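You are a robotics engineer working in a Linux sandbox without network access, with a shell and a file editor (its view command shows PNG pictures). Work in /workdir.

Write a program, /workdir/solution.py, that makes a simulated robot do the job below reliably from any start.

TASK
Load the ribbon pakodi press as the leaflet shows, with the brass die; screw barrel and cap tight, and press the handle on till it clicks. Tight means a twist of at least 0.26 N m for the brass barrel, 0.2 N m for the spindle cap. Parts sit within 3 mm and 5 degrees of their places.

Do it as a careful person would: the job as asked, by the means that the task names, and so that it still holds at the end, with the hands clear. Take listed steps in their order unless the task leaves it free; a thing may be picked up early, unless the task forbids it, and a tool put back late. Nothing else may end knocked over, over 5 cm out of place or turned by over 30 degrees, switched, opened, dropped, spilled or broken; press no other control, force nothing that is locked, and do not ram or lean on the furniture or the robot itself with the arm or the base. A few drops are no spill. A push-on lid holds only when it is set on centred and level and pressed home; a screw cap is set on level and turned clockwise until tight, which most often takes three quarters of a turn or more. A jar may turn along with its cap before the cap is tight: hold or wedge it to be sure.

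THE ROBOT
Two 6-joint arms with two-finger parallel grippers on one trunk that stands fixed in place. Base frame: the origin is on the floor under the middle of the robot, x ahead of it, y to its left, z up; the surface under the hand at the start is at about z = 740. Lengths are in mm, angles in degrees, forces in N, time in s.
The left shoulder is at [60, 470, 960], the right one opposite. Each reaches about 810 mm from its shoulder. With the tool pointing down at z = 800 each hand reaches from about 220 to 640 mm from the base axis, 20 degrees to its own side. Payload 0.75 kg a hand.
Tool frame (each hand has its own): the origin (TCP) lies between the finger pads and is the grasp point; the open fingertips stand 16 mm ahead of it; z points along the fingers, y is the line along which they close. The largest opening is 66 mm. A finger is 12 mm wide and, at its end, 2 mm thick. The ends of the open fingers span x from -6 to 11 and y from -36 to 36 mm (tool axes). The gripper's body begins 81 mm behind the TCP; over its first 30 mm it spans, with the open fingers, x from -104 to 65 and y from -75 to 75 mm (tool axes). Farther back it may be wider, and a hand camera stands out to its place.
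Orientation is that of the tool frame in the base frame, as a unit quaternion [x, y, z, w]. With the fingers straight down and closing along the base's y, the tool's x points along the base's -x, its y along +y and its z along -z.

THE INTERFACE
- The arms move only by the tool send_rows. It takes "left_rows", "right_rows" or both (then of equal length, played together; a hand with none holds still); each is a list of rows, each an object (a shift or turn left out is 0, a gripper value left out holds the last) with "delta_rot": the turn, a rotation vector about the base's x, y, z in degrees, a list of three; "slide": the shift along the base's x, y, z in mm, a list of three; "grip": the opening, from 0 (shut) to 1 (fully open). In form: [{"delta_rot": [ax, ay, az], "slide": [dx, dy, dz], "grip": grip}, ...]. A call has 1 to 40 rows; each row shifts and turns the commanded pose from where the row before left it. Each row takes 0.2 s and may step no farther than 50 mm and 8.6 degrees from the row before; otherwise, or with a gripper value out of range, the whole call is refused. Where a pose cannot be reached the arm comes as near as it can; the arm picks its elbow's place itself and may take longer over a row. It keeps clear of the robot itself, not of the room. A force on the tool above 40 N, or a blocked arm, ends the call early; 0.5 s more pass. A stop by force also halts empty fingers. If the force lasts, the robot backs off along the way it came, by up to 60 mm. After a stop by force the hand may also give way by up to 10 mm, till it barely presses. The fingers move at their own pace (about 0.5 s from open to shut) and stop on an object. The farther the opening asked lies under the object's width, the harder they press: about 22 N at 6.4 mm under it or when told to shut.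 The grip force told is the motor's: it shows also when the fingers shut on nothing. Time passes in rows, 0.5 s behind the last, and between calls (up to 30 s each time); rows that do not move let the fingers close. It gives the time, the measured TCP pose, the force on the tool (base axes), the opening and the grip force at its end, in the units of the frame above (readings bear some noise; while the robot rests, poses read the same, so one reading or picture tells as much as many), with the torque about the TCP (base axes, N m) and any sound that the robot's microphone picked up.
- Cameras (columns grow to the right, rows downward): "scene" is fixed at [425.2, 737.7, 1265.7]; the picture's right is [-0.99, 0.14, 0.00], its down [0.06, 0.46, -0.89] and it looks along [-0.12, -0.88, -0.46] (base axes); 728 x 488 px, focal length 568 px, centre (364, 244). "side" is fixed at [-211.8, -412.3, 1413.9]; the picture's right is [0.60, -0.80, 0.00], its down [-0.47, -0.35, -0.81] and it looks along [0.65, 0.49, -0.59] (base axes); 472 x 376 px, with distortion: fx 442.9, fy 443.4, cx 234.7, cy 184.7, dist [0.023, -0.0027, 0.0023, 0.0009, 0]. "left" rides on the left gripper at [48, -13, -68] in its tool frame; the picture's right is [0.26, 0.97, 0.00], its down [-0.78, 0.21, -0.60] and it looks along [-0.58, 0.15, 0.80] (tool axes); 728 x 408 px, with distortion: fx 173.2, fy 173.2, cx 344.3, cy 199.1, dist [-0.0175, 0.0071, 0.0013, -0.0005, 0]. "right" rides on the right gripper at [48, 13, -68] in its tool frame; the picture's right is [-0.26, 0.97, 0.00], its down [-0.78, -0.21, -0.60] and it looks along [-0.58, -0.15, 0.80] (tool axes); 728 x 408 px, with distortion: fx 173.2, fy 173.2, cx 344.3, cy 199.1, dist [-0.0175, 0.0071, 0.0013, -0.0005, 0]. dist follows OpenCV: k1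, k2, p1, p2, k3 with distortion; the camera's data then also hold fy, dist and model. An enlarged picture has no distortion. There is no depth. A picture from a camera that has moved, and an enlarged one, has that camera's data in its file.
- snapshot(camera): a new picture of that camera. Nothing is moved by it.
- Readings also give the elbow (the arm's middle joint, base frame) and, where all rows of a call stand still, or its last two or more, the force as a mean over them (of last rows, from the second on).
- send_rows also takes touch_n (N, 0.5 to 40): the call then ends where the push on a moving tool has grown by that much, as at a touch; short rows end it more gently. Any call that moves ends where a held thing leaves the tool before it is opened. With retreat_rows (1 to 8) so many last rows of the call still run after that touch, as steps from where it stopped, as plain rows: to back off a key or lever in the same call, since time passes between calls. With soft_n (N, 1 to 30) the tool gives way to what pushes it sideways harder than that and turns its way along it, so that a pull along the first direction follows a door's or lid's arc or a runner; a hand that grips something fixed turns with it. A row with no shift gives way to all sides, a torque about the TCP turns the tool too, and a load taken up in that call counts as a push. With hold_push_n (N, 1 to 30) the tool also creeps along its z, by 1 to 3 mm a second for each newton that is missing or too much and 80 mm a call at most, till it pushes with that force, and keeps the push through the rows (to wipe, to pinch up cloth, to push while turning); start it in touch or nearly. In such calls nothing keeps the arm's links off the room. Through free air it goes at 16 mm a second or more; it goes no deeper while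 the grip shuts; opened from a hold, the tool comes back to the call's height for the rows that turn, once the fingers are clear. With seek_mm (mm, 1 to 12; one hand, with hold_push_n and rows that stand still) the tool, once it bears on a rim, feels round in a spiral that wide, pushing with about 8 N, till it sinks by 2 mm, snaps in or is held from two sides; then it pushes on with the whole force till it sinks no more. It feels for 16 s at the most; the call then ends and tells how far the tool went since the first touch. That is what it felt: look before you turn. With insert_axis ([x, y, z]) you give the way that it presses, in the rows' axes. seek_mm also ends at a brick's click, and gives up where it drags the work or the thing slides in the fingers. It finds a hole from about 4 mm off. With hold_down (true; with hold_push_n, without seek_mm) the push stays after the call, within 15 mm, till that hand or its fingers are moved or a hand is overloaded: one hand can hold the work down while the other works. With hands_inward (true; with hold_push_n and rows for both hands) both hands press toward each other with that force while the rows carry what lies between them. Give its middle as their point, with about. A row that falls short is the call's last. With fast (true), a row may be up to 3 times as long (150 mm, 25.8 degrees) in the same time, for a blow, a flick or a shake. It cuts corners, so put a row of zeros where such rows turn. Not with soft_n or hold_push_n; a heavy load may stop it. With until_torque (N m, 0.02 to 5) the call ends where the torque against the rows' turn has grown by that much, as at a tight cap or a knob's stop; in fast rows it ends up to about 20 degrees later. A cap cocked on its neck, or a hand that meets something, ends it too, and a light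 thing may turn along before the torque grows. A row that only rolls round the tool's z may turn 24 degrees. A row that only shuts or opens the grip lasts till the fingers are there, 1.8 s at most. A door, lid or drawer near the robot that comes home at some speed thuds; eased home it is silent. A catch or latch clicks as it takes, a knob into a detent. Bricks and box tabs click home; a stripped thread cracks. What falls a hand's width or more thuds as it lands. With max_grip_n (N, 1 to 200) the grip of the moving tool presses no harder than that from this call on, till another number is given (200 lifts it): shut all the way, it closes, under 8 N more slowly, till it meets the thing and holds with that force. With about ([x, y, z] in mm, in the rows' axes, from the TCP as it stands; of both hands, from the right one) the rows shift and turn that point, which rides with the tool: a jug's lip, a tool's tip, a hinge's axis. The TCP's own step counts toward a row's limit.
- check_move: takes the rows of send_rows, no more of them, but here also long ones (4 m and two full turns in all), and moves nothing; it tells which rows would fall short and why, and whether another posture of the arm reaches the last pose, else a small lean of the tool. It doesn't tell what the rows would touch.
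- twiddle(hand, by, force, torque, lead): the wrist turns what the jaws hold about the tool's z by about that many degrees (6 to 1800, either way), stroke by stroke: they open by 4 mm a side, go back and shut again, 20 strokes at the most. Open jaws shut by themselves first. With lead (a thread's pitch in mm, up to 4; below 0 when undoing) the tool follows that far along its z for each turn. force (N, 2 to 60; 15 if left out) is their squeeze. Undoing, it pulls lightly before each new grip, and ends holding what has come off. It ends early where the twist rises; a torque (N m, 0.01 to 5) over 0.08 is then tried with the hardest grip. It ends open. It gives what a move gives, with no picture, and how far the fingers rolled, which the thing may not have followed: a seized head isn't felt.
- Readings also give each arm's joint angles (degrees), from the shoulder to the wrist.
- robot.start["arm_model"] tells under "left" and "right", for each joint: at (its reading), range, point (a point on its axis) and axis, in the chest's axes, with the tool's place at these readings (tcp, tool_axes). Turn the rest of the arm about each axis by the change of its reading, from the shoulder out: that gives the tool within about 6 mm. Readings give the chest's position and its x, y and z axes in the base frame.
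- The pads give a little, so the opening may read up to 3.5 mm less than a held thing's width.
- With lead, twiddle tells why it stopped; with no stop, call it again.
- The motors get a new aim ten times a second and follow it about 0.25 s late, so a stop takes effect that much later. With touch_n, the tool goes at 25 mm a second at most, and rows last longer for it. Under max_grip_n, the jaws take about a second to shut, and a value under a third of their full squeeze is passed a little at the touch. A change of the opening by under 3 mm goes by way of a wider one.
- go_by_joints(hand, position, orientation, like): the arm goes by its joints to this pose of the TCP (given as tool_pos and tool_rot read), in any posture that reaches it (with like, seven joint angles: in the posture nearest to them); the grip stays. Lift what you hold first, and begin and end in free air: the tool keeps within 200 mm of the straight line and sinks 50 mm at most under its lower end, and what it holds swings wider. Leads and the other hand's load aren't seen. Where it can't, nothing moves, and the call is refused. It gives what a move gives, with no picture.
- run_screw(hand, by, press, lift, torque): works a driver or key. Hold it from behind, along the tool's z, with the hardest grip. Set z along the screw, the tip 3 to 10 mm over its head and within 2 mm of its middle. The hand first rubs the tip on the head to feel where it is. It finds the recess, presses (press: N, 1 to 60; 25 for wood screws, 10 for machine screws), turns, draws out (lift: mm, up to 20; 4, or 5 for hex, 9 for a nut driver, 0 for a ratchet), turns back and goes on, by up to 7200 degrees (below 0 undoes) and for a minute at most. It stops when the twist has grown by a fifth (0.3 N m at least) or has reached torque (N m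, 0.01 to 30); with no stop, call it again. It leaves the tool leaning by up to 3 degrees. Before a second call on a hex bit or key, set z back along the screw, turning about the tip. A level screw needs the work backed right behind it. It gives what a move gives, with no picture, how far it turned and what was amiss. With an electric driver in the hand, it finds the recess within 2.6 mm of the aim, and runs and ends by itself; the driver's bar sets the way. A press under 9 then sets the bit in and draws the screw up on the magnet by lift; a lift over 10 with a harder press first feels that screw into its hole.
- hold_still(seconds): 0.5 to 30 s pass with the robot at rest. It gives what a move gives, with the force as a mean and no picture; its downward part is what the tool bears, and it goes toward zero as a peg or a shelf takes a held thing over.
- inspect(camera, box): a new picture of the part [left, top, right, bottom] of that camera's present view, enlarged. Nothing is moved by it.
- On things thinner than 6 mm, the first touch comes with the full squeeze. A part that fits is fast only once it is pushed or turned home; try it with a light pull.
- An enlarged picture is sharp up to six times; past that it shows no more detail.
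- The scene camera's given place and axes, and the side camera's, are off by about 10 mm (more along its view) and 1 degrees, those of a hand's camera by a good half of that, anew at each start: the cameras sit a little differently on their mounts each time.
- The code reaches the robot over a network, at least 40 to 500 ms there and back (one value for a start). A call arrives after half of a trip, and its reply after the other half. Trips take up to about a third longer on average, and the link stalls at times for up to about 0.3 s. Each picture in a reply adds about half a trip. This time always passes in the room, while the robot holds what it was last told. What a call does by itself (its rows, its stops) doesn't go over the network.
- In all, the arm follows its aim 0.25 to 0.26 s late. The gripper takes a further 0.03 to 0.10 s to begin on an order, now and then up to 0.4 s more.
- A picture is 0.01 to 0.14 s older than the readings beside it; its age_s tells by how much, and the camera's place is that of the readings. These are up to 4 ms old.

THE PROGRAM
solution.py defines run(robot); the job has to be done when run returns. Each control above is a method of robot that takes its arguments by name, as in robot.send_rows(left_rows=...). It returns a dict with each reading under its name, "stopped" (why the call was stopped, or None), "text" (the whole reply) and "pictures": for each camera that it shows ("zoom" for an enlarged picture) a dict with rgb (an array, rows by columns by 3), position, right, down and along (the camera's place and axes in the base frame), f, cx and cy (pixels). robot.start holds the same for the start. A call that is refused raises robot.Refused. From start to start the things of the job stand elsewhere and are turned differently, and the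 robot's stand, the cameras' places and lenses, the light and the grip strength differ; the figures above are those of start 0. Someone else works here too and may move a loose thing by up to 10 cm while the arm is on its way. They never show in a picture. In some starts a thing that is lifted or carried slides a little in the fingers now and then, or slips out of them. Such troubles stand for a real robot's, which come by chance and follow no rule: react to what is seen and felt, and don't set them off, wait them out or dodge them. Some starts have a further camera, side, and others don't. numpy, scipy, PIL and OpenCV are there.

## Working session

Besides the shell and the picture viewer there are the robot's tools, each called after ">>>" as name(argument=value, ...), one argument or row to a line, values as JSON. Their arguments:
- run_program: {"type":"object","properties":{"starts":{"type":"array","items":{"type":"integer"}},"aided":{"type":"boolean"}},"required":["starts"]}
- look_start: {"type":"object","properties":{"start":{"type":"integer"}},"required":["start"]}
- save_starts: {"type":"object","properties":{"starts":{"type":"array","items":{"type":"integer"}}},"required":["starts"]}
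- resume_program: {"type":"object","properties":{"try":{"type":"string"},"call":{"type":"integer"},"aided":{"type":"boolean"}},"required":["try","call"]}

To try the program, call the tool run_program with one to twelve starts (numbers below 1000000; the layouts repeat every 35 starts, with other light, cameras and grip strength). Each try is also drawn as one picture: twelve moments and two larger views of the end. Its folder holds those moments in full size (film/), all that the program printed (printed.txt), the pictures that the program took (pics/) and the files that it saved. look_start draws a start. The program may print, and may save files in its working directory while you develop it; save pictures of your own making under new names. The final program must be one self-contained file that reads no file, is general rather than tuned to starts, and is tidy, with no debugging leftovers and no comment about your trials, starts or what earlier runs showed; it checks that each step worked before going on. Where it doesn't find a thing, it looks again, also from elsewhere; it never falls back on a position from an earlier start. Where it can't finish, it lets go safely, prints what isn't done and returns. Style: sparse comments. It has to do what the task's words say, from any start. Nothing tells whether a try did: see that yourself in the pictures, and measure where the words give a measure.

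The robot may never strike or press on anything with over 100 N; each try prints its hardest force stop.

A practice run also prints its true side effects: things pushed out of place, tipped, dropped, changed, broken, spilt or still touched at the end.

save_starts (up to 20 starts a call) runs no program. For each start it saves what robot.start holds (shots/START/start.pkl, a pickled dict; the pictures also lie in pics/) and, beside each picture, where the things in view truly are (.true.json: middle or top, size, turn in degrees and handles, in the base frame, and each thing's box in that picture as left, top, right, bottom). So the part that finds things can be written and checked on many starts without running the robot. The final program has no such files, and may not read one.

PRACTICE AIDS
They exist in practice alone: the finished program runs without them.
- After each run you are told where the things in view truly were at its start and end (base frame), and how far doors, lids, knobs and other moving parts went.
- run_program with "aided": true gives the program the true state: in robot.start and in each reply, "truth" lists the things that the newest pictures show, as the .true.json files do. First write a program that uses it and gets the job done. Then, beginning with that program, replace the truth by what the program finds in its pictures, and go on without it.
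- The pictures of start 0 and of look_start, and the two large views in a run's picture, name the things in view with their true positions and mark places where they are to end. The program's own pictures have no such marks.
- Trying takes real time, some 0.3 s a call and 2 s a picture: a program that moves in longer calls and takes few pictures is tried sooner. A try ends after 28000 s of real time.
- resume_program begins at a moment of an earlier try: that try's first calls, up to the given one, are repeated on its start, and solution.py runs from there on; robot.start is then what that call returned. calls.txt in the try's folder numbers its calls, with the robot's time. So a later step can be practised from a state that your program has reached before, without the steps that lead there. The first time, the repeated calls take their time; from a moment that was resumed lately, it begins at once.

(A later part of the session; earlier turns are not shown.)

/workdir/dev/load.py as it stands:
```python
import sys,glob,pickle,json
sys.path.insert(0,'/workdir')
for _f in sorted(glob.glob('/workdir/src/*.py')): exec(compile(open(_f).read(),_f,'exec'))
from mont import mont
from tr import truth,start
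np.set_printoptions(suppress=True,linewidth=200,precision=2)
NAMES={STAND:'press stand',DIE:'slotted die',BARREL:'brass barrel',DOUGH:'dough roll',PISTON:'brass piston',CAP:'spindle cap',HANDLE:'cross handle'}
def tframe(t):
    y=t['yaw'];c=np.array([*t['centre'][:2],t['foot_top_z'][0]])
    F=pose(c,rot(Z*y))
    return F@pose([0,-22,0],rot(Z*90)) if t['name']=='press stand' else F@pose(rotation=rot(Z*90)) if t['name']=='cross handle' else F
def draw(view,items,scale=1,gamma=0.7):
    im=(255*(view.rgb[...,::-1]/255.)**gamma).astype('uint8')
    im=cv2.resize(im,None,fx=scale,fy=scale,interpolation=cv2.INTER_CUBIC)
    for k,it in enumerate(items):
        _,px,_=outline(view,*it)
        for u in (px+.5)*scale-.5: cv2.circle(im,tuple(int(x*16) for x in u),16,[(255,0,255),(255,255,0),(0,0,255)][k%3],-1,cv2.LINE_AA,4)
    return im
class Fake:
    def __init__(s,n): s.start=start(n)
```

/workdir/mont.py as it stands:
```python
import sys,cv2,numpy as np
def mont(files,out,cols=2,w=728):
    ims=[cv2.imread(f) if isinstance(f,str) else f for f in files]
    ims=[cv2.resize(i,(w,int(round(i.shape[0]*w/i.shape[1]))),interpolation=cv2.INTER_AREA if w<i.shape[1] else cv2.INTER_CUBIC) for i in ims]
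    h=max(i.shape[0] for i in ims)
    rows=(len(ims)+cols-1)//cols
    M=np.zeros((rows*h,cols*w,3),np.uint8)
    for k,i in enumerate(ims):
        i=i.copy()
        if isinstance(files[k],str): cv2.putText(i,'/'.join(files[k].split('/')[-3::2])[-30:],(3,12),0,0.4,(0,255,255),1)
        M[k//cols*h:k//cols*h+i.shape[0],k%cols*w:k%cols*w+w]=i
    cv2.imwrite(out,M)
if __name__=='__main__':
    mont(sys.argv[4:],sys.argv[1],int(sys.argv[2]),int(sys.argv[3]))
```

```bash
cd /workdir && cat src/80_bench.py src/90_run.py
```

```text
# ---------------------------------------------------------------- the bench

CRUISE = TABLE + 340  # height at which an empty hand clears everything


class Bench:
    """The arms and what is known of the things on the table."""

    def __init__(self, robot):
        self.arms = [Arm(robot, hand) for hand in HANDS]
        self.places = {}     # frames of the stand and of the parts that are not fitted yet
        self.fitted = []
        self.fallen = set()  # parts that need not be upright
        self.bearing = 0.0   # about where the die's slots and the handle's bar are to point
        self.bare, self.covered = np.zeros((2, *CELLS.shape[:2]), bool)

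    def on_press(self, height):
        return shifted(self.places[STAND], height * Z)

    def press_shape(self):
        """The stand with the parts on it that show from the side."""
        pieces = [(frame[:3, 3] + part.seat * Z, frame[:3, 2], profile) for part in self.fitted if part.twist
                  for frame, profile in part.shape.pieces]
        return Lathed(*STAND.shape.given, *pieces)

    def press(self):
        return self.press_shape(), self.places[STAND]

    def bulk(self, *without):
        """Upright cylinders (x, y, radius, top) that hold the parts."""
        frames, cylinders = {**self.places, **{part: self.on_press(part.seat) for part in self.fitted}}, []
        for part, frame in frames.items():
            if part in without:
                continue
            if tilt_of(frame) < LEVEL:
                cylinders += [(*apply(frame, np.array([x, y, 0]))[:2], radius, frame[2, 3] + top)
                              for x, y, radius, top in part.bulk]
            else:
                cylinders += [(x, y, 12, z) for x, y, z in apply(frame, part.shape.points[::20])]
        return cylinders

    def obstacles(self, *without):
        """Upright cylinders for the parts, for low clutter and for what stands where the bare table ends."""
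        far = grey_closing((CELLS[..., 0] * self.bare).max(0), int(200 / CELL))
        wall = [(x + back, y, 30, TABLE + top) for x, y in zip(far[::8], CELLS[0, ::8, 1]) if x > 450
                for back, top in ((35, 90), (100, 270))]
        cells = CELLS[::4, ::4][self.covered[::4, ::4]]
        for part in self.places.keys() & without:
            cells = cells[norm((cells - apply(self.places[part], part.shape.middle))[:, :2]) > 68]
        return np.reshape(self.bulk(*without) + wall + [(x, y, 12, z + 31) for x, y, z in cells], (-1, 4))

    def around_press(self, part):
        return self.obstacles(part, STAND, *self.fitted)

    def ceiling(self, *without):
        """A height that clears all the parts."""
        return max(top for *_, top in self.bulk(*without)) + 50

    def other(self, arm):
        return self.arms[arm is self.arms[0]]

    def park(self, *arms):
        for arm in arms or self.arms:
            frame = pose(arm.linkage.shoulder + (330, -40 * arm.side, 110), leaning(0, 0))
            if norm((frame - arm.tool)[:3, 3]) > 10:
                arm.travel(frame, CRUISE)

    def sought(self, parts, anyhow=False):
        return [(part, self.press_shape() if part is STAND else part.shape, way)
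                for part in parts for way in rests(part, anyhow or part in self.fallen)]

    def survey(self, parts, doubt=2.0):
        """Looks over the table from two lookouts, and from more till the parts are found; gives those found."""
        sightings, bare, covered = [], False, False
        for count, (position, azimuth, lean) in enumerate(LOOKOUTS, 1):
            for arm in self.arms:
                arm.travel(pose(np.multiply(position, (1, arm.side, 1)), leaning(azimuth * arm.side, lean)), CRUISE)
            for arm in self.arms:
                free, taken, spots = read_table(arm)
                bare, covered = bare | free, covered | taken
                sure = assign(sightings, 0.5)
                sought = self.sought([part for part in parts if part not in sure], count > 2)
                sightings += scan(arm, [spot for spot in spots if spot[1] * arm.side > -250], sought,
                                  doubt if count < 3 else max(doubt, 8), [] if STAND in parts else [self.press()])
            found = assign(sightings, 0.45 if count < 3 else 0.4 if count < len(LOOKOUTS) else 0.32)
            if len(found) == len(parts) and count > 1:
                break
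        self.park()
        for part, frame in found.items():
            frame = righted(frame, part.waist, 20 if part is STAND else LEVEL)
            self.places[part] = shifted(frame, max(TABLE - part.lowest(frame), 0) * Z)
        self.bare, self.covered = bare, covered & ~bare
        return found

    def find_press(self, doubt=2.0):
        if not self.survey([STAND], doubt):
            raise Trouble("the stand was not found")

    def find_parts(self):
        parts = ORDER[len(self.fitted):]
        for part in set(parts) - set(self.survey(parts)):
            self.places.pop(part, None)

    def sights_of_stand(self, arm, count):
        """Looks at the stand from so many far-apart postures; gives each with the stand in the tool frame."""
        sights = []
        axes = np.concatenate([leaning(AZIMUTHS[abs(AZIMUTHS) < 110], lean) for lean in (15, 30, 45, 55)])
        above = self.on_press(180)[:3, 3]
        for back in range(0, 250, 40):
            frames = pose(above + back * unit(arm.linkage.shoulder - above) - 25 * axes[:, :, 2], axes)
            frames = frames[arm.ease(frames) > 6]
            if len(frames) > 25:
                break
        postures, chosen = arm.linkage.joints(frames), [arm.ease(frames).argmax()] if len(frames) else []
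        while 0 < len(chosen) < count:
            chosen.append(norm(postures[:, None] - postures[chosen]).min(1).argmax())
        for frame in frames[chosen]:
            arm.travel(frame, frame[2, 3])
            stand, score = arm.see(STAND.shape, self.places[STAND], 15 if sights else 28, (3, 3, 6))
            if score < 0.62:
                spots = [spot for spot in read_table(arm)[2] if norm((spot - above)[:2]) < 300]
                others = [(other, match) for match, _, other in scan(arm, spots, self.sought([STAND]), 12)]
                stand, score = best_fit([(stand, score), *others])
                stand, score = arm.see(STAND.shape, stand, 8, (3, 3, 6))
            if score > 0.4:
                thirds = round(azimuth_of(inv(stand) @ self.places[STAND]) / 120)  # the legs look alike
                stand = stand @ pose(rotation=rot(120 * thirds * Z))
                sights.append((arm, arm.joints, inv(arm.tool) @ stand))
                self.places[STAND] = righted(stand, 90)
        self.park(arm)
        return sights

    def calibrate(self):
        """Finds the joints' offsets from how the stand looks from several postures.
        One arm takes both the first look and the last; these agree only if the stand has stayed put."""
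        left, right = self.arms
        sights = self.sights_of_stand(left, 4) + self.sights_of_stand(right, 4) + self.sights_of_stand(left, 1)
        guess = self.places[STAND]

        def misfit(values):
            stand = guess @ pose(values[12:15], rot(values[15] * Z))
            errors = [values[:12] / np.tile([1.5, 0.4, 0.4, 4, 2, 3], 2), [(stand[2, 3] - TABLE) / 2]]
            for arm, joints, seen in sights:
                offsets = values[:12].reshape(2, 6)[self.arms.index(arm)]
                error = inv(stand) @ arm.linkage.tool(joints + offsets) @ seen
                errors += [apply(error, 90 * Z) - 90 * Z, rotvec(error) / 0.3]
            return np.concatenate(errors)

        while len(sights) > 2 and sights[0][0] is sights[-1][0]:
            values = least_squares(misfit, least_squares(misfit, np.zeros(16)).x, loss="soft_l1", f_scale=2).x
            errors = abs(misfit(values)[13:]).reshape(-1, 6).max(1)
            if errors.max() < 6:
                break
            del sights[1 + errors[1:-1].argmax()]
        else:
            raise Trouble("the views of the stand disagree")
        for arm, offsets in zip(self.arms, values[:12].reshape(2, 6)):
            arm.offsets = offsets
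            arm.goal = arm.tool
        self.places[STAND] = guess @ pose(values[12:15], rot(values[15] * Z))

    def fitting_costs(self, arm, part, lean):
        """For each azimuth, how awkward it is to fit the part from there."""
        depth = max(part.dip, 0) + (6 if part.twist else 0)
        foot = self.on_press(part.mouth - depth)[:3, 3]
        costs = strain_by_azimuth(arm, part, foot, lean, depth + 20, self.around_press(part))
        return np.mean([np.roll(costs, step) for step in range(-4, 5)], 0) if part.twist else costs

    def turns_to_fit(self, arm, part, lean, frame, azimuth):
        """Turns on the way to the press, and their costs, for the part taken at that frame from that azimuth.
        Those are favoured that lay the die's slots and the handle's bar as the leaflet draws them."""
        drawn = self.bearing + wrap(heading(self.places[STAND][:3, 1]) - self.bearing, 60)
        turns = AZIMUTHS + drawn - heading(frame[:3, 1])
        costs = np.interp(np.add.outer(azimuth, turns), AZIMUTHS, self.fitting_costs(arm, part, lean), period=360)
        return turns, costs + np.where(AZIMUTHS % 180, 0.3, -0.2) * (part in (DIE, HANDLE))

    def choose_bearing(self):
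        """Chooses the leg to which the die's slots and the handle's bar are laid square."""
        costs = {}
        for turn in (0, 60, 120):
            self.bearing = heading(self.places[STAND][:3, 1]) + turn
            costs[self.bearing] = sum(self.direct_way(part).cost for part in (DIE, HANDLE) if part in self.places)
        self.bearing = min(costs, key=costs.get)

    def direct_way(self, part):
        """The best hold that takes the part from where it rests to the press."""
        place, holds = righted(self.places[part], part.waist), []
        raised = place[2, 3] > TABLE + 80
        obstacles = self.around_press(part) if raised else self.obstacles(part)
        for arm in self.arms:
            for lean in LEANS:
                costs = strain_by_azimuth(arm, part, place[:3, 3], lean, 50, obstacles) + askew(part, place)
                costs += self.turns_to_fit(arm, part, lean, place, AZIMUTHS)[1].min(1) + 0.006 * abs(lean - 40)
                cost = costs.min() if tilt_of(self.places[part]) < (20 if raised else LEVEL) else np.inf
                holds.append(Hold(arm, grasp(part, place[:3, 3], AZIMUTHS[costs.argmin()], lean), part.width, cost))
        return min(holds, key=lambda hold: hold.cost)

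    def free_spots(self, part):
        """Spots of bare table within easy reach, each with its distance from the nearest thing."""
        own = norm((CELLS - apply(self.places[part], part.shape.middle))[..., :2]) < 68
        room = CELL * distance_transform_edt(np.pad(self.bare | (own & self.covered), 1))[1:-1, 1:-1]
        for x, y, radius, _ in self.bulk(part):
            room = np.minimum(room, norm(CELLS[..., :2] - (x, y)) - radius)
        reach = np.min([abs(norm((CELLS - arm.linkage.shoulder)[..., :2]) - 420) for arm in self.arms], 0)
        merit = np.where((room > 45) & (reach < 170), np.minimum(room, 100) - 0.08 * abs(CELLS[..., 1]), 0)
        spots = []
        while merit.max() > 0 and len(spots) < 14:
            cell = np.unravel_index(merit.argmax(), merit.shape)
            spots.append((CELLS[cell], room[cell]))
            merit[norm(CELLS - CELLS[cell]) < 80] = 0
        return spots

    def way_round(self, part):
        """The best way to the press by setting the part down elsewhere, or another way up, once or more.
        Gives the first hold, with the cost of the whole way, and the frame at which the part is let go."""
        obstacles, tumble = self.obstacles(part), part.tumble
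        grips = [grips for arm in self.arms for grips in all_grips(arm, part)]
        fits = [(arm, lean, self.fitting_costs(arm, part, lean).min())
                for arm in self.arms for lean in (25, 35, 45, 55)]
        frames, costs, onward = [], [], []
        for spot, room in self.free_spots(part):
            fitting = np.min([strain_by_azimuth(arm, part, spot, lean, 50, obstacles) + cost
                              for arm, lean, cost in fits], 0)
            for tilt in tumble.tilts:
                tip = min(tumble.tip, 22) if tilt else tumble.tip
                tipped = [shifted(resting(part, tilt + off, YAWS), spot - TABLE * Z) for off in (0, -tip, tip)]
                extent = norm((apply(tipped[0][0], part.shape.points) - spot)[:, :2]).max()
                cramped = np.exp((extent + 8 - room) / 8)
                frames += zip(*tipped)
                costs += zip(*(np.hstack([g.costs(f, obstacles) for g in grips]) + cramped + extra
                               for f, extra in zip(tipped, (0.2, 0.3, 0.3))))
                ready = tilt == 0 or (part is DOUGH and tilt == -180)
                onward += [(fitting + askew(part, frame)).min() if ready else np.inf for frame in tipped[0]]
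        if not frames:
            raise Trouble("no free spot is seen on the table")
        costs, onward = np.array(costs, np.float32), np.array(onward)
        for _ in range(4):
            setting = (costs + onward[:, None, None]).reshape(3 * len(costs), -1)
            onward = np.minimum(onward, (costs[:, 0] + setting.min(0)).min(1))
        totals = np.hstack([g.costs(self.places[part][None], obstacles) for g in grips])[0] + setting.min(0)
        choice = totals.argmin()
        g, tool = [(g, tool) for g in grips for tool in g.tools][choice]
        return (Hold(g.arm, self.places[part] @ tool, g.width, totals[choice]),
                np.reshape(frames, (-1, 4, 4))[setting[:, choice].argmin()])


def run(robot):
    job = Job(robot)

    def load():
        job.prepare()
        for part in ORDER:
            job.fit_part(part)

    for step in (load, job.empty_hand, job.park):
        try:
            step()
        except (Trouble, ValueError, robot.Refused) as trouble:
            print(f"Gave up: {trouble}.")
    missing = [part.name for part in ORDER if part not in job.fitted]
    print(f"Not fitted: {', '.join(missing)}." if missing else "The press is loaded.")
```

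```bash
cd /workdir && cat src/85_job.py
```

```text
# ---------------------------------------------------------------- the job

ATTEMPTS = 8
STROKES = 70
EMPTY = 1.5  # fingers that are shut farther than this hold nothing


class Job(Bench):
    def __init__(self, robot):
        super().__init__(robot)
        self.part = None      # the part being fitted
        self.hold = None      # how it is, or was last, held
        self.held = None      # its frame in the tool frame while it is in the hand
        self.yaw = 0.0        # how it was turned when last seen in the hand
        self.entered = False  # whether it has gone into or onto the press

    def prepare(self):
        for arm in self.arms:
            arm.move(shifted(arm.tool, 40 * unit((arm.linkage.shoulder - arm.tool[:3, 3]) * (1, 1, 0))))
        self.park()
        for arm in self.arms:
            arm.find_mount()
        for _ in range(4):
            try:
                self.find_press(doubt=12)
                self.calibrate()
                self.find_parts()
                return self.choose_bearing()
            except Trouble as trouble:
                print(f"Getting ready: {trouble}.")
        raise Trouble("the press could not be located")

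    # Taking and setting down

    def locate(self, spread):
        """Looks again at the part where it rests."""
        part, arm, place = self.part, self.hold.arm, self.places[self.part]
        frame, score = arm.see(part.shape, place, spread, 3 if part in self.fallen else (0.7, 0.7, 4), [self.press()])
        score -= 0.2 * (abs((frame - place)[2, 3]) > 5 + spread)
        if score < 0.45 and part in self.fallen:
            tilts = [tilt * rot(yaw * Z) @ X for tilt in (10, 20, 32) for yaw in range(0, 360, 45)]
            propped = [shifted(turned(place, tilt, apply(place, part.shape.middle)), rise * Z)
                       for tilt in tilts for rise in range(-12, 25, 6)]
            other, match = arm.search(part.shape, propped, 2 * spread, [self.press()])
            frame, score = best_fit([(frame, score), (other, match - 0.1)])
        if score < 0.3:
            raise Trouble(f"the {part.name} is not where it was")
        self.places[part] = righted(frame, part.waist, LEVEL)

    def feel(self):
        """Looks at the part in the hand; gives its frame."""
        part, arm = self.part, self.hold.arm
        if arm.width < EMPTY:
            raise Trouble(f"the {part.name} has slipped out")
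        share = max(arm.width / part.width, 0.7) if part is DOUGH else 1
        squash = inv(self.held) @ np.diag([1, share, 1, 1]) @ self.held
        guess, screens = arm.tool @ self.held @ squash, [self.press()]
        frame, score = arm.see(part.shape, guess, 2, 4, screens)
        if score < 0.42:
            pinch = apply(arm.tool, part.pad * Z)
            slipped = [turned(shifted(guess, slide * Z), angle * arm.tool[:3, 1], pinch)
                       for slide in np.arange(9, -0.6 * part.height, -3) for angle in range(-72, 73, 8)]
            frame, score = best_fit([(frame, score), arm.search(part.shape, slipped, 5, screens)])
        if score < 0.3:
            raise Trouble(f"the {part.name} is not seen in the hand")
        self.held, self.yaw = inv(arm.tool) @ frame @ inv(squash), azimuth_of(frame)
        return arm.tool @ self.held

    def gripping(self):
        arm, squash = self.hold.arm, 5 if self.part is DOUGH else 1.5
        return abs(arm.width + squash - self.hold.width) < 5 and arm.reply[arm.hand + "_gripper_force"] > 0.8

    def grab(self, hold):
        part, arm, self.hold = self.part, hold.arm, hold
        grip = inv(righted(self.places[part], part.waist)) @ hold.tool

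        def over(rise):
            tool = righted(self.places[part], part.waist) @ grip
            floor = part.lowest(self.places[part])
            if floor < TABLE + 18:
                rise += max(floor - 2 - lowest_tip(tool, hold.width), 0)
            return shifted(tool, rise * way_out(tool))

        self.park(self.other(arm))
        arm.open(hold.width + WIDE)
        arm.travel(over(50), self.ceiling() + 10)
        self.locate(7)
        arm.settle(over(24), within=1.5)
        self.locate(2)
        if part in self.fallen or abs(hold.tool[2, 1]) > 0.1:
            arm.open(hold.width + NARROW)
        arm.settle(over(0), 8)
        self.locate(1.5)
        if norm((over(0) - arm.tool)[:3, 3]) > 1.2:
            arm.settle(over(0), 8)
        arm.shut(5 if part is DOUGH else 200)
        if not self.gripping():
            raise Trouble(f"the fingers missed the {part.name}")
        self.held = shifted(inv(arm.tool) @ self.places[part], (inv(over(0)) @ arm.tool)[1, 3] * Y)

    def pick(self, hold):
        self.grab(hold)
        hold.arm.settle(shifted(hold.arm.goal, 50 * Z), 10, 8)
        self.feel()

    def release(self, rise):
        arm, self.held = self.hold.arm, None
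        arm.relax()
        arm.open(max(self.hold.width, arm.width) + NARROW)
        clear = shifted(arm.tool, rise * way_out(arm.tool))
        arm.move(arm.lifted(clear, clear[2, 3]), 15)

    def set_down(self, tool, axis):
        """Sets the held part on the table with its axis that way, and with the hand about at that frame."""
        part, arm, obstacles = self.part, self.hold.arm, self.obstacles(self.part)

        def over(frame, rise):
            return shifted(frame, (TABLE + rise - part.lowest(frame @ self.held)) * Z)

        def corrected():
            frame = tool @ self.held
            turn, shares = swing(frame[:3, 2], axis), np.linspace(0, 1, 9)
            tools = np.array([over(turned(tool, share * turn, apply(frame, part.shape.middle)), 0) for share in shares])
            return tools[np.argmin(strain(arm, tools, arm.width + NARROW, 50, obstacles) - shares * norm(turn) / 10)]

        arm.travel(over(corrected(), 50), self.ceiling(part) + 60)
        with suppress(Trouble):
            for rise in (50, 40):
                self.feel()
                arm.settle(over(corrected(), rise), 15, 4)
        tool = corrected()
        for rise in (38, 28, 18, 9, 2, -4):
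            if not arm.move(over(tool, rise), 4, free=False) or (arm.tool - arm.goal)[2, 3] > 7:
                break
        self.places[part] = arm.tool @ self.held
        self.fallen.add(part)
        self.release(50)

    def put_away(self):
        """Sets the held part down on the handiest free spot, as nearly upright as it can."""
        part, arm = self.part, self.hold.arm
        axes, options = rot(np.outer(YAWS, Z)) @ self.hold.tool[:3, :3], []
        for spot, room in self.free_spots(part):
            tools = pose(np.tile(spot + part.waist * Z, (len(YAWS), 1)), axes)
            cost = strain(arm, tools, OPENING, 50, self.obstacles(part)) + burden(arm, part, tools)
            options += zip(cost + np.exp((55 - room) / 10) + abs(spot[1]) / 3000, tools)
        if not options:
            raise Trouble("no free spot is seen on the table")
        self.set_down(min(options, key=lambda option: option[0])[1], Z)

    def fetch(self):
        """Picks the part up so that it can be fitted, if need be after moving it or standing it up."""
        part = self.part
        for moves in range(7):
            hold = self.direct_way(part) if part in self.places and not moves else None
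            if not hold or hold.cost > 0.9 and part not in self.fallen:
                self.find_parts()
                if part not in self.places:
                    raise Trouble(f"the {part.name} was not found")
                hold = self.direct_way(part)
            first, place = self.way_round(part) if hold.cost > 0.9 else (hold, None)
            if min(hold.cost, first.cost) > HOPELESS:
                break
            if hold.cost <= first.cost + 0.3 * moves:
                return self.pick(hold)
            tool = place @ inv(self.places[part]) @ first.tool
            self.pick(first)
            self.set_down(tool, place[:3, 2])
        raise Trouble(f"the {part.name} cannot be brought into a fit hold")

    # Fitting

    def align(self, gap, spread, within):
        """Brings the held part upright and over the press's axis, gap mm above where it enters."""
        part, arm = self.part, self.hold.arm
        for enough in within * np.linspace(1, 2, 8):
            held = self.feel() if gap > 0 else arm.tool @ self.held
            if tilt_of(self.hold.tool @ self.held) > 15:
                raise Trouble(f"the {part.name} has turned in the fingers")
            stand, score = arm.see(self.press_shape(), self.places[STAND], spread, 0.5, [(part.shape, held)],
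                                   above=part.mouth - (110 if part is HANDLE else 30))
            if score < 0.25 or abs(stand[2, 3] - TABLE) > 8:
                raise Trouble("the press is not where it was")
            self.places[STAND] = righted(stand, part.mouth)
            way = (self.on_press(part.mouth + gap) - held)[:3, 3]
            goal = shifted(turned(arm.tool, swing(held[:3, 2], Z) * (tilt_of(held) > 0.7), held[:3, 3]), way)
            if norm(way * (1, 1, 0.3)) < enough and tilt_of(held) < 1 + within:
                break
            arm.settle(goal, 10, within)
            spread = 2
        return goal

    def lower(self, goal):
        """Lowers the aligned part from 4 mm over the mouth, feeling round for the way in if it lands on the rim."""
        part, arm = self.part, self.hold.arm
        low = shifted(goal, -(7 + min(part.dip, 6)) * Z)
        arm.move(low, 3, free=False)
        if (goal - arm.tool)[2, 3] < 6.5:
            spiral = [shifted(low, min(0.3 * step, 2) * rot(45 * step * Z) @ X) for step in range(1, 15)]
            arm.follow(spiral + [low], free=False)
            low[:2, 3] = arm.tool[:2, 3]
        push = 3 if part in (DOUGH, PISTON) else 9
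        low[:2, 3] -= 0.3 * push * goal[:2, 2]  # a leaning wrist gives way forward under the push
        low[2, 3] = goal[2, 3] - 4 - part.dip - push
        if part.dip < 12 or (goal - arm.tool)[2, 3] > 6.5:
            arm.move(low, 3, free=False)

    def insert(self):
        """Takes the held part to the press and lowers it as far as it goes while held."""
        part, arm, lean = self.part, self.hold.arm, self.hold.lean
        turns, costs = self.turns_to_fit(arm, part, lean, arm.tool @ self.held, azimuth_of(arm.tool))
        axes = leaning(azimuth_of(arm.tool) + turns[costs.argmin()], lean)
        hang = axes @ self.held[:3, 3]
        arm.travel(pose(self.on_press(part.mouth + 22)[:3, 3] - hang, axes), self.ceiling(part) - hang[2])
        self.align(16, 6, 4)
        arm.heard = ""
        if part.dip < 0:
            self.align(-part.dip, 2, 0.8)
            return
        for _ in range(4):
            self.lower(self.align(4, 2, 0.8))
            in_full_view = self.held
            held = arm.tool @ self.held if part is PISTON else self.feel()
            depth = (self.on_press(part.mouth) - held)[2, 3]
            if depth > 0.65 * part.dip and tilt_of(held) < 3.5:
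                if part is DOUGH:  # the bore is too wide to centre it, and hides most of it
                    if norm((self.held - in_full_view)[:3, 3]) < 4:
                        self.held = in_full_view
                    self.align(-part.dip, 2, 0.7)
                return
            arm.relax()
            arm.move(shifted(arm.tool, (depth + 9) * Z), 3, free=False)
        raise Trouble(f"the {part.name} does not go in")

    def see_on_press(self, height, spread=3, tilt=3):
        """Looks for the part on the press, at about that height; gives its frame and the match."""
        part = self.part
        screens = [(self.press_shape() if part in (DOUGH, PISTON) else STAND.shape, self.places[STAND])]
        guess = pose(self.on_press(height)[:3, 3], rot(self.yaw * Z))
        return self.hold.arm.see(part.shape, guess, spread, tilt, screens, part.height - 10 if part is DOUGH else -1)

    def overlook(self):
        """Takes an empty hand to where it sees into the press."""
        part, last = self.part, self.hold.arm
        above = self.on_press(max(part.mouth + 60, part.seat + part.height + 45))[:3, 3]
        holds = []
        for arm in self.arms:
            for lean in (15, 30, 40, 50):
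                tools = pose(np.tile(above, (len(AZIMUTHS), 1)), leaning(AZIMUTHS, lean))
                cost = np.exp(-arm.ease(tools) / 9) + abs(wrap(AZIMUTHS - azimuth_of(arm.tool))) / 300
                cost += abs(lean - 30) / 15 + (arm is not last)
                holds.append(Hold(arm, tools[cost.argmin()], part.width, cost.min()))
        self.hold = min(holds, key=lambda hold: hold.cost)
        arm = self.hold.arm
        self.park(self.other(arm))
        arm.travel(arm.lifted(self.hold.tool, above[2]), above[2] - 15)

    def check_seat(self):
        part = self.part
        self.overlook()
        frame, score = self.see_on_press(part.seat)
        if score < 0.25 or norm((frame - self.on_press(part.seat))[:3, 3]) > 5 or tilt_of(frame) > 5:
            raise Trouble(f"the {part.name} is not seen in its seat")

    def drop_in(self):
        if self.held is not None:
            self.release(30)
        self.check_seat()

    def follow_press(self, foot):
        """Looks at the part on its thread and at the stand under it; gives its height above its seat."""
        part, arm = self.part, self.hold.arm
        self.places[STAND][:2, 3] = foot[:2]
        frame, score = self.see_on_press(foot[2] - self.places[STAND][2, 3], 3, 1)
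        if score < 0.25 or tilt_of(frame) > 4:
            raise Trouble(f"the {part.name} is not seen on its thread")
        self.places[part], self.places[STAND][:2, 3] = frame, frame[:2, 3]
        stand, score = arm.see(self.press_shape(), self.places[STAND], 2, (0.5, 0.5, 6), [(part.shape, frame)])
        if score > 0.25:
            self.places[STAND] = righted(stand, part.mouth)
        return (frame - self.on_press(part.seat))[2, 3]

    def stroke(self, foot, sweep, step, push, limit):
        """Turns the held part clockwise, pushing it so far, till the twist passes the limit; gives the twists."""
        arm = self.hold.arm
        start, twists = arm.tool, []
        ends = np.linspace(0, sweep, int(np.ceil(sweep / step)) + 1)
        for a, b in zip(ends, ends[1:]):
            angles = np.linspace(a, b, int((b - a) / 6) + 2)
            frames = [shifted(turned(start, -angle * Z, foot), push) for angle in angles]
            went = arm.follow(frames[1:] if a else frames, free=False, rest=0)
            twists.append(arm.reply[arm.hand + "_moment"][2])
            if twists[-1] > limit or not went:
                break
        return twists

    def screw(self):
        """Turns the part stroke by stroke till, at its seat, it has twice withstood the twist asked."""
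        part, arm, lean = self.part, self.hold.arm, self.hold.lean
        rise, home = 24 if part is CAP else 0, (arm.tool @ self.held)[:3, 3]
        least, most = free_arc(arm, strain_by_azimuth(arm, part, home, lean, rise, self.around_press(part), False))
        idle, tight = [0.1] * 3, 0
        for _ in range(STROKES):
            foot, self.held = (arm.tool @ self.held)[:3, 3], None
            arm.relax()
            arm.open(OPENING)
            first = (least + most) / 2 + 10 if tight else most
            azimuth = first + wrap(azimuth_of(arm.tool) - first)
            arm.follow([grasp(part, foot + rise * Z, a, lean) for a in np.r_[azimuth, np.linspace(azimuth, first, 13)]])
            proud = self.follow_press(foot)
            if tight >= 2:
                break
            foot = righted(self.places[part], part.waist)[:3, 3]
            arm.settle(grasp(part, foot, first, lean), 12, 1.5)
            arm.shut(200)
            self.held = inv(arm.tool) @ pose(foot)
            push = np.r_[np.clip(0.3 * (home - foot)[:2], -3, 3), -4]
            needed = np.median(idle) + part.twist
            if tight:
                twists = self.stroke(foot, 20, 4, push, needed + 0.2)
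            else:
                twists = self.stroke(foot, most - least, 10 if proud < 1.5 else 45, push, needed + 0.1)
            if max(twists) > needed and proud < 2:
                tight += 1 if max(twists) > needed + 0.1 else 0.5
            elif not tight:
                idle += twists
        self.release(50)
        if tight < 2 or proud > 2:
            raise Trouble(f"the {part.name} does not get tight")

    def press_on(self):
        arm = self.hold.arm
        for _ in range(4):
            if "snap" in arm.heard or "click" in arm.heard:
                break
            arm.move(shifted(arm.goal, -5 * Z), 3, free=False)
        else:
            raise Trouble("the handle did not click")
        self.drop_in()

    # Getting over troubles

    def find_on_press(self):
        """Whether the part is seen on the press, in its place or not."""
        part = self.part
        self.overlook()
        frame, score = best_fit([self.see_on_press(height, 7, 10) for height in (part.seat, part.mouth - 3)])
        if score < 0.33:
            return False
        self.places[part], way = frame, (frame - self.on_press(part.mouth))[:3, 3]
        self.entered = tilt_of(frame) < 4 and norm(way[:2]) < 5 and -way[2] > 0.65 * abs(part.dip)
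        return True

    def empty_hand(self):
        """Lets go of the part where that is safe, and gets the hand clear."""
        if not self.hold:
            return
        arm = self.hold.arm
        arm.relax()
        arm.wait_for_fingers()
        if self.held is not None and not self.entered and arm.width > EMPTY:
            self.put_away()
        else:
            self.release(50)

    def recover(self):
        """Frees the hand and finds out anew where the press and the parts are."""
        self.empty_hand()
        self.fallen.add(self.part)
        entered, self.entered = self.entered, False
        if entered and self.find_on_press():
            return
        self.park()
        self.find_press()
        self.find_parts()
        if self.part not in self.places and self.hold:
            self.find_on_press()

    def fit_part(self, part):
        self.part, self.entered = part, False
        finish = self.screw if part.twist else self.press_on if part is HANDLE else self.drop_in
        for attempt in range(ATTEMPTS):
            try:
                if attempt:
                    self.recover()
                if not self.entered:
                    self.fetch()
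                    self.insert()
                    self.entered = True
                elif part.twist or part is HANDLE:
                    self.grab(self.direct_way(part))
                finish()
            except (Trouble, ValueError) as trouble:
                print(f"Fitting the {part.name}: {trouble}.")
            else:
                del self.places[part]
                self.fitted.append(part)
                self.hold = None
                return
        raise Trouble(f"the {part.name} could not be fitted")
```

```bash
cd /workdir && ls runs/050_start325/pics | grep png | sed 's/^[0-9]*_//' | sort | uniq -c; awk '$2>520 && $2<1100 && $4=="send_rows"' runs/050_start325/calls.txt | awk '{printf "%s:%s ", $1,$2}'; echo; cat dev/tap.py dev/sol_res.py dev/sol_dev.py dev/lg.sh
```

```text
    105 left.png
    105 right.png
      1 scene.png
      1 side.png
   2274 zoom.png
400:521.1 401:522.2 402:523.2 405:524.9 406:526.0 409:528.5 410:530.1 411:531.0 412:532.2 413:533.7 414:535.1 416:536.7 417:544.2 418:545.2 420:546.8 422:548.6 423:549.6 424:550.7 425:551.7 427:553.1 428:554.2 429:555.4 430:557.5 432:560.2 433:561.6 434:562.5 435:563.9 436:565.6 437:569.4 438:570.5 439:572.9 440:575.4 462:586.9 463:588.8 466:591.7 467:592.8 468:595.0 469:596.1 470:598.5 471:601.0 498:619.3 499:621.3 521:631.8 522:633.6 568:654.3 569:655.4 570:657.8 571:658.9 572:662.7 573:668.7 574:669.8 576:671.3 578:672.7 579:674.3 580:675.4 581:676.4 582:677.5 584:678.8 585:679.8 586:681.1 587:683.1 589:688.9 590:689.9 593:691.5 594:692.6 595:694.0 596:695.5 597:696.9 598:698.2 599:699.4 600:700.5 601:701.7 602:703.4 603:705.8 604:706.9 605:714.5 606:715.6 630:730.8 631:732.7 654:743.8 655:745.8 656:746.8 698:765.4 699:767.8 724:780.5 725:783.3 747:796.0 748:797.1 749:799.9 750:801.0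 751:804.7 752:810.1 753:811.2 755:812.8 756:813.8 758:815.1 759:816.8 761:818.3 762:820.4 764:829.4 765:830.8 766:831.9 768:833.6 770:835.1 771:836.2 772:837.2 773:838.3 774:840.2 775:841.5 776:843.1 777:845.5 778:851.6 779:852.7 802:866.7 803:868.5 826:879.4 827:881.3 863:897.7 864:900.2 888:911.9 889:914.7 910:925.8 911:928.0 938:942.4 939:943.5 940:946.5 941:947.6 942:949.0 943:950.0 944:951.7 945:953.1 946:954.2 947:956.6 948:959.1 968:968.9 969:970.8 972:973.6 973:974.7 974:977.0 975:978.1 976:980.5 977:983.0 997:996.2 998:998.0 1020:1008.4 1021:1010.2 1061:1027.9 1062:1030.3 1085:1042.1 1086:1044.9 1105:1055.9 1106:1058.1 1133:1072.1 1134:1073.2 1135:1076.0 1136:1077.1 1137:1080.1 1140:1083.2 1141:1085.8 1161:1098.6 
# exec'd after the sources: logs calls and fits
import os,time,pickle
_TR={};_LOG=open('log.txt','a');_FITS=[];_CALLS=[];_N=[0];_T0=time.process_time()
np.set_printoptions(suppress=True,linewidth=220,precision=2)
def log(*a): print(_N[0],*a,file=_LOG,flush=True)
def r1(v,n=1): return ' '.join('%.*f'%(n,x) for x in np.ravel(v))
class Tap:
    def __init__(s,robot): s.r=robot;s.start=robot.start;s.Refused=robot.Refused
    def __getattr__(s,name):
        def call(**k):
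            _N[0]+=1
            rep=getattr(s.r,name)(**k)
            _CALLS.append((_N[0],name,k,{a:b for a,b in rep.items() if a!='pictures'}))
            for p in rep.get('pictures',{}).values(): p['n']=_N[0]
            for t in rep.get('truth') or []:
                if norm(np.subtract(_TR.setdefault(t['name'],t)['centre'],t['centre']))>8 and not any(rep.get(h+'_gripper_force',0)>2 for h in HANDS) and t['centre'][2]<800: log('## TRUE',t['name'],t['centre'],t.get('foot_top_z'));_TR[t['name']]=t
            extra=[l for l in rep['text'].split('\n') if not l.startswith(('left_','right_','clock','chest','stops so far','left joints allow','right joints allow'))]
            if name not in('snapshot','inspect') and extra: log('TEXT',rep['stopped'],'|',' / '.join(extra)[:400])
            return rep
        return call
def _draw(view,items):
    im=(255*(view.rgb[...,::-1]/255.)**.7).astype('uint8').copy()
    for k,it in enumerate(items):
        for u in outline(view,*it)[1]: cv2.circle(im,tuple(int(x*16) for x in u),18,[(255,0,255),(255,255,0)][k],-1,cv2.LINE_AA,4)
    return im
_vi=View.__init__
def _view_init(s,p,f): _vi(s,p,f);s.n=p.get('n',0)
View.__init__=_view_init
_fit=fit
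def _nm(shape): return next((p.name for p in (STAND,*ORDER) if p.shape is shape),type(shape).__name__)
def fit(view,shape,guess,spread,tilt,screens=(),**k):
    F,sc=_fit(view,shape,guess,spread,tilt,screens,**k)
    os.makedirs('ov',exist_ok=True)
    im=_draw(view,[(shape,F,screens)]);cv2.putText(im,'%d %s %.2f'%(view.n,_nm(shape),sc),(5,25),0,.9,(0,255,255),2)
    cv2.imwrite('ov/%03d.jpg'%view.n,im,[1,80])
    log('fit',_nm(shape),'%.2f'%sc,'at',r1(F[:3,3]),'d',r1((F-guess)[:3,3]),'tilt',r1(swing(Z,F[:3,2])[:2]),'yaw',r1(heading(F[:3,0])))
    _FITS.append(dict(n=view.n,cam=view.frame,name=_nm(shape),guess=guess,spread=spread,tilt=tilt,F=F,score=sc,screens=[(_nm(a),getattr(a,'width',0),b) for a,b in screens]))
    return F,sc
_send=Arm.send
def _send2(s,rows,**k):
    cmd,goal=s.command,s.goal
    ok=_send(s,rows,**k);r=s.reply;h=s.hand
    log(h[0],'t%.0f'%r['clock'],'n%d'%len(rows),'p',r1(s.tool[:3,3]),'az',r1(heading(s.tool[:3,1])-90),'err',r1((s.tool-goal)[:3,3]),'/',r1(rotvec(s.tool@inv(goal))),'F',r1(r[h+'_wrist_force'],0),'M',r1(r[h+'_moment'],2),'w',s.width,r[h+'_gripper_force'],k or '')
    return ok
Arm.send=_send2
def dump(**k): pickle.dump(dict(surv=_SURV,fits=_FITS,calls=_CALLS,**k),open('log.pkl','wb'));log('cpu %.0f'%(time.process_time()-_T0))

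import copyreg
_P={p.name:p for p in (STAND,*ORDER)}
class _Pk(pickle.Pickler):
    def persistent_id(s,o):
        if isinstance(o,Part): return ('part',o.name)
        if isinstance(o,Tap): return ('robot',)
        if isinstance(o,Arm): return ('arm',o.hand)
        if isinstance(o,(Linkage,Hold)): return (type(o).__name__,o.__dict__)
def ckpt(job): _Pk(open('state_%d.pkl'%_N[0],'wb')).dump((job.__dict__,[a.__dict__ for a in job.arms]))
def restore(robot,f):
    arms={h:Arm.__new__(Arm) for h in HANDS}
    class U(pickle.Unpickler):
        def persistent_load(s,i):
            if i[0] in('Linkage','Hold'):
                o=object.__new__(globals()[i[0]]);o.__dict__.update(i[1]);return o
            return _P[i[1]] if i[0]=='part' else arms[i[1]] if i[0]=='arm' else robot
    st,ds=U(open(f,'rb')).load();job=Job.__new__(Job);job.__dict__.update(st)
    for d in ds: arms[d['hand']].__dict__.update(d)
    _N[0]=int(f.split('_')[-1][:-4]);return job
def _short(x):
    if isinstance(x,Part): return x.name
    if isinstance(x,Hold): return '<%s lean %.0f side %.0f cam %+.1f az %d w %d cost %.2f>'%(x.arm.hand,x.lean,np.degrees(np.arcsin(x.tool[2,1])),x.tool[2,0],azimuth_of(x.tool),x.width,x.cost)
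    if isinstance(x,(list,tuple,dict)): return '['+' '.join(map(_short,x))+']'
    if isinstance(x,np.ndarray): return '('+(r1(x[:3,3])+' t%.0f y%.0f'%(tilt_of(x),azimuth_of(x)) if x.ndim==2 else r1(x))+')'
    return '%.2f'%x if isinstance(x,float) else str(x)
def _trace(cls,name,after=lambda s:''):
    f=getattr(cls,name,None)
    def g(s,*a,**k):
        if name=='fit_part': ckpt(s)
        try: r=f(s,*a,**k)
        except Trouble as e:
            if not getattr(e,'told',0): log('## TROUBLE in',name,e)
            e.told=1;raise
        log('##',name,_short(a),'->',_short(r),after(s));return r
    if f: setattr(cls,name,g)
for _n in 'fit_part direct_way way_round stroke set_down put_away pick insert screw press_on recover find_on_press'.split(): _trace(Job,_n)
_trace(Job,'survey',lambda s:{p.name[-5:]:r1(F[:3,3],0)+(' t%.0f'%tilt_of(F))*int(tilt_of(F)>1) for p,F in s.places.items()})
_trace(Job,'calibrate',lambda s:[r1(a.offsets) for a in s.arms])
_trace(Job,'follow_press',lambda s:'yaw %.0f'%heading(s.places[STAND][:3,0]))
_trace(Arm,'sight_fingers')
_SURV=[]
_identify=identify
def identify(view,part,shape,way,spot,screens,doubt):
    r=_identify(view,part,shape,way,spot,screens,doubt)
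    if not _SURV or _SURV[-1]['n']!=view.n: _SURV.append(dict(n=view.n,cam=view.frame,spots={},width=screens[-1][0].width,tool=screens[-1][1],doubt=doubt,res={}))
    _SURV[-1]['res'].setdefault(_nm(shape),[]).extend(r);_SURV[-1]['spots'][tuple(spot)]=1
    for sc,F in sorted(r,key=lambda x:-x[0])[:1]:
        if sc>.3: log('seen',_nm(shape),'%.2f'%sc,r1(apply(F,shape.middle)),'tilt',r1(tilt_of(F)),'yaw',r1(azimuth_of(F)))
    return r
exec(open('/workdir/dev/load.py').read()); exec(open('/workdir/dev/tap.py').read())
def run(robot):
    job=restore(Tap(robot),'/workdir/runs/RUN/state_CK.pkl');_N[0]=CALL
    for a in job.arms: a.read(robot.start);a.lead=np.zeros(6);a.goal=a.tool;a.command=a.aim(a.joints)
    try:
        part=job.part=ORDER[len(job.fitted)];job.entered=False;job.recover()
        for p in ORDER[len(job.fitted):][:COUNT]: job.fit_part(p)
    except Trouble as e: print(e)
    finally: dump()
exec(open('/workdir/dev/load.py').read()); exec(open('/workdir/dev/tap.py').read())
_run=run
def run(robot):
    try: _run(Tap(robot))
    finally: dump()
#!/bin/bash
# usage: lg.sh run from to
awk -v a=$2 -v b=$3 '$1>=a && $1<=b' /workdir/runs/$1/log.txt | sed -E "s/\{'max_grip_n': 200\}//; s/ \| stopped.*//" | cut -c1-${4:-170}
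```

```bash
cd /workdir && P=runs/050_start325/pics; ls $P | grep png | awk -F_ '($1>=400&&$1<=432)||($1>=575&&$1<=593)||($1>=754&&$1<=770)' | tr '\n' ' '; python3 mont.py /tmp/m.png 6 260 $(ls $P | grep png | awk -F_ '($1>=400&&$1<=432)||($1>=575&&$1<=593)||($1>=754&&$1<=770)' | sed "s#^#$P/#")
```

```text
403_zoom.png 404_zoom.png 407_zoom.png 408_zoom.png 413_zoom.png 416_zoom.png 423_zoom.png 427_zoom.png 430_zoom.png 575_zoom.png 576_zoom.png 577_zoom.png 578_zoom.png 579_zoom.png 580_zoom.png 581_zoom.png 582_zoom.png 583_zoom.png 584_zoom.png 585_zoom.png 586_zoom.png 587_zoom.png 588_zoom.png 589_zoom.png 590_zoom.png 591_zoom.png 593_right.png 754_zoom.png 755_zoom.png 756_zoom.png 757_zoom.png 758_zoom.png 759_zoom.png 760_zoom.png 761_right.png 762_zoom.png 763_zoom.png 764_zoom.png 765_zoom.png 766_zoom.png 767_zoom.png 768_zoom.png 769_zoom.png 770_zoom.png 
```

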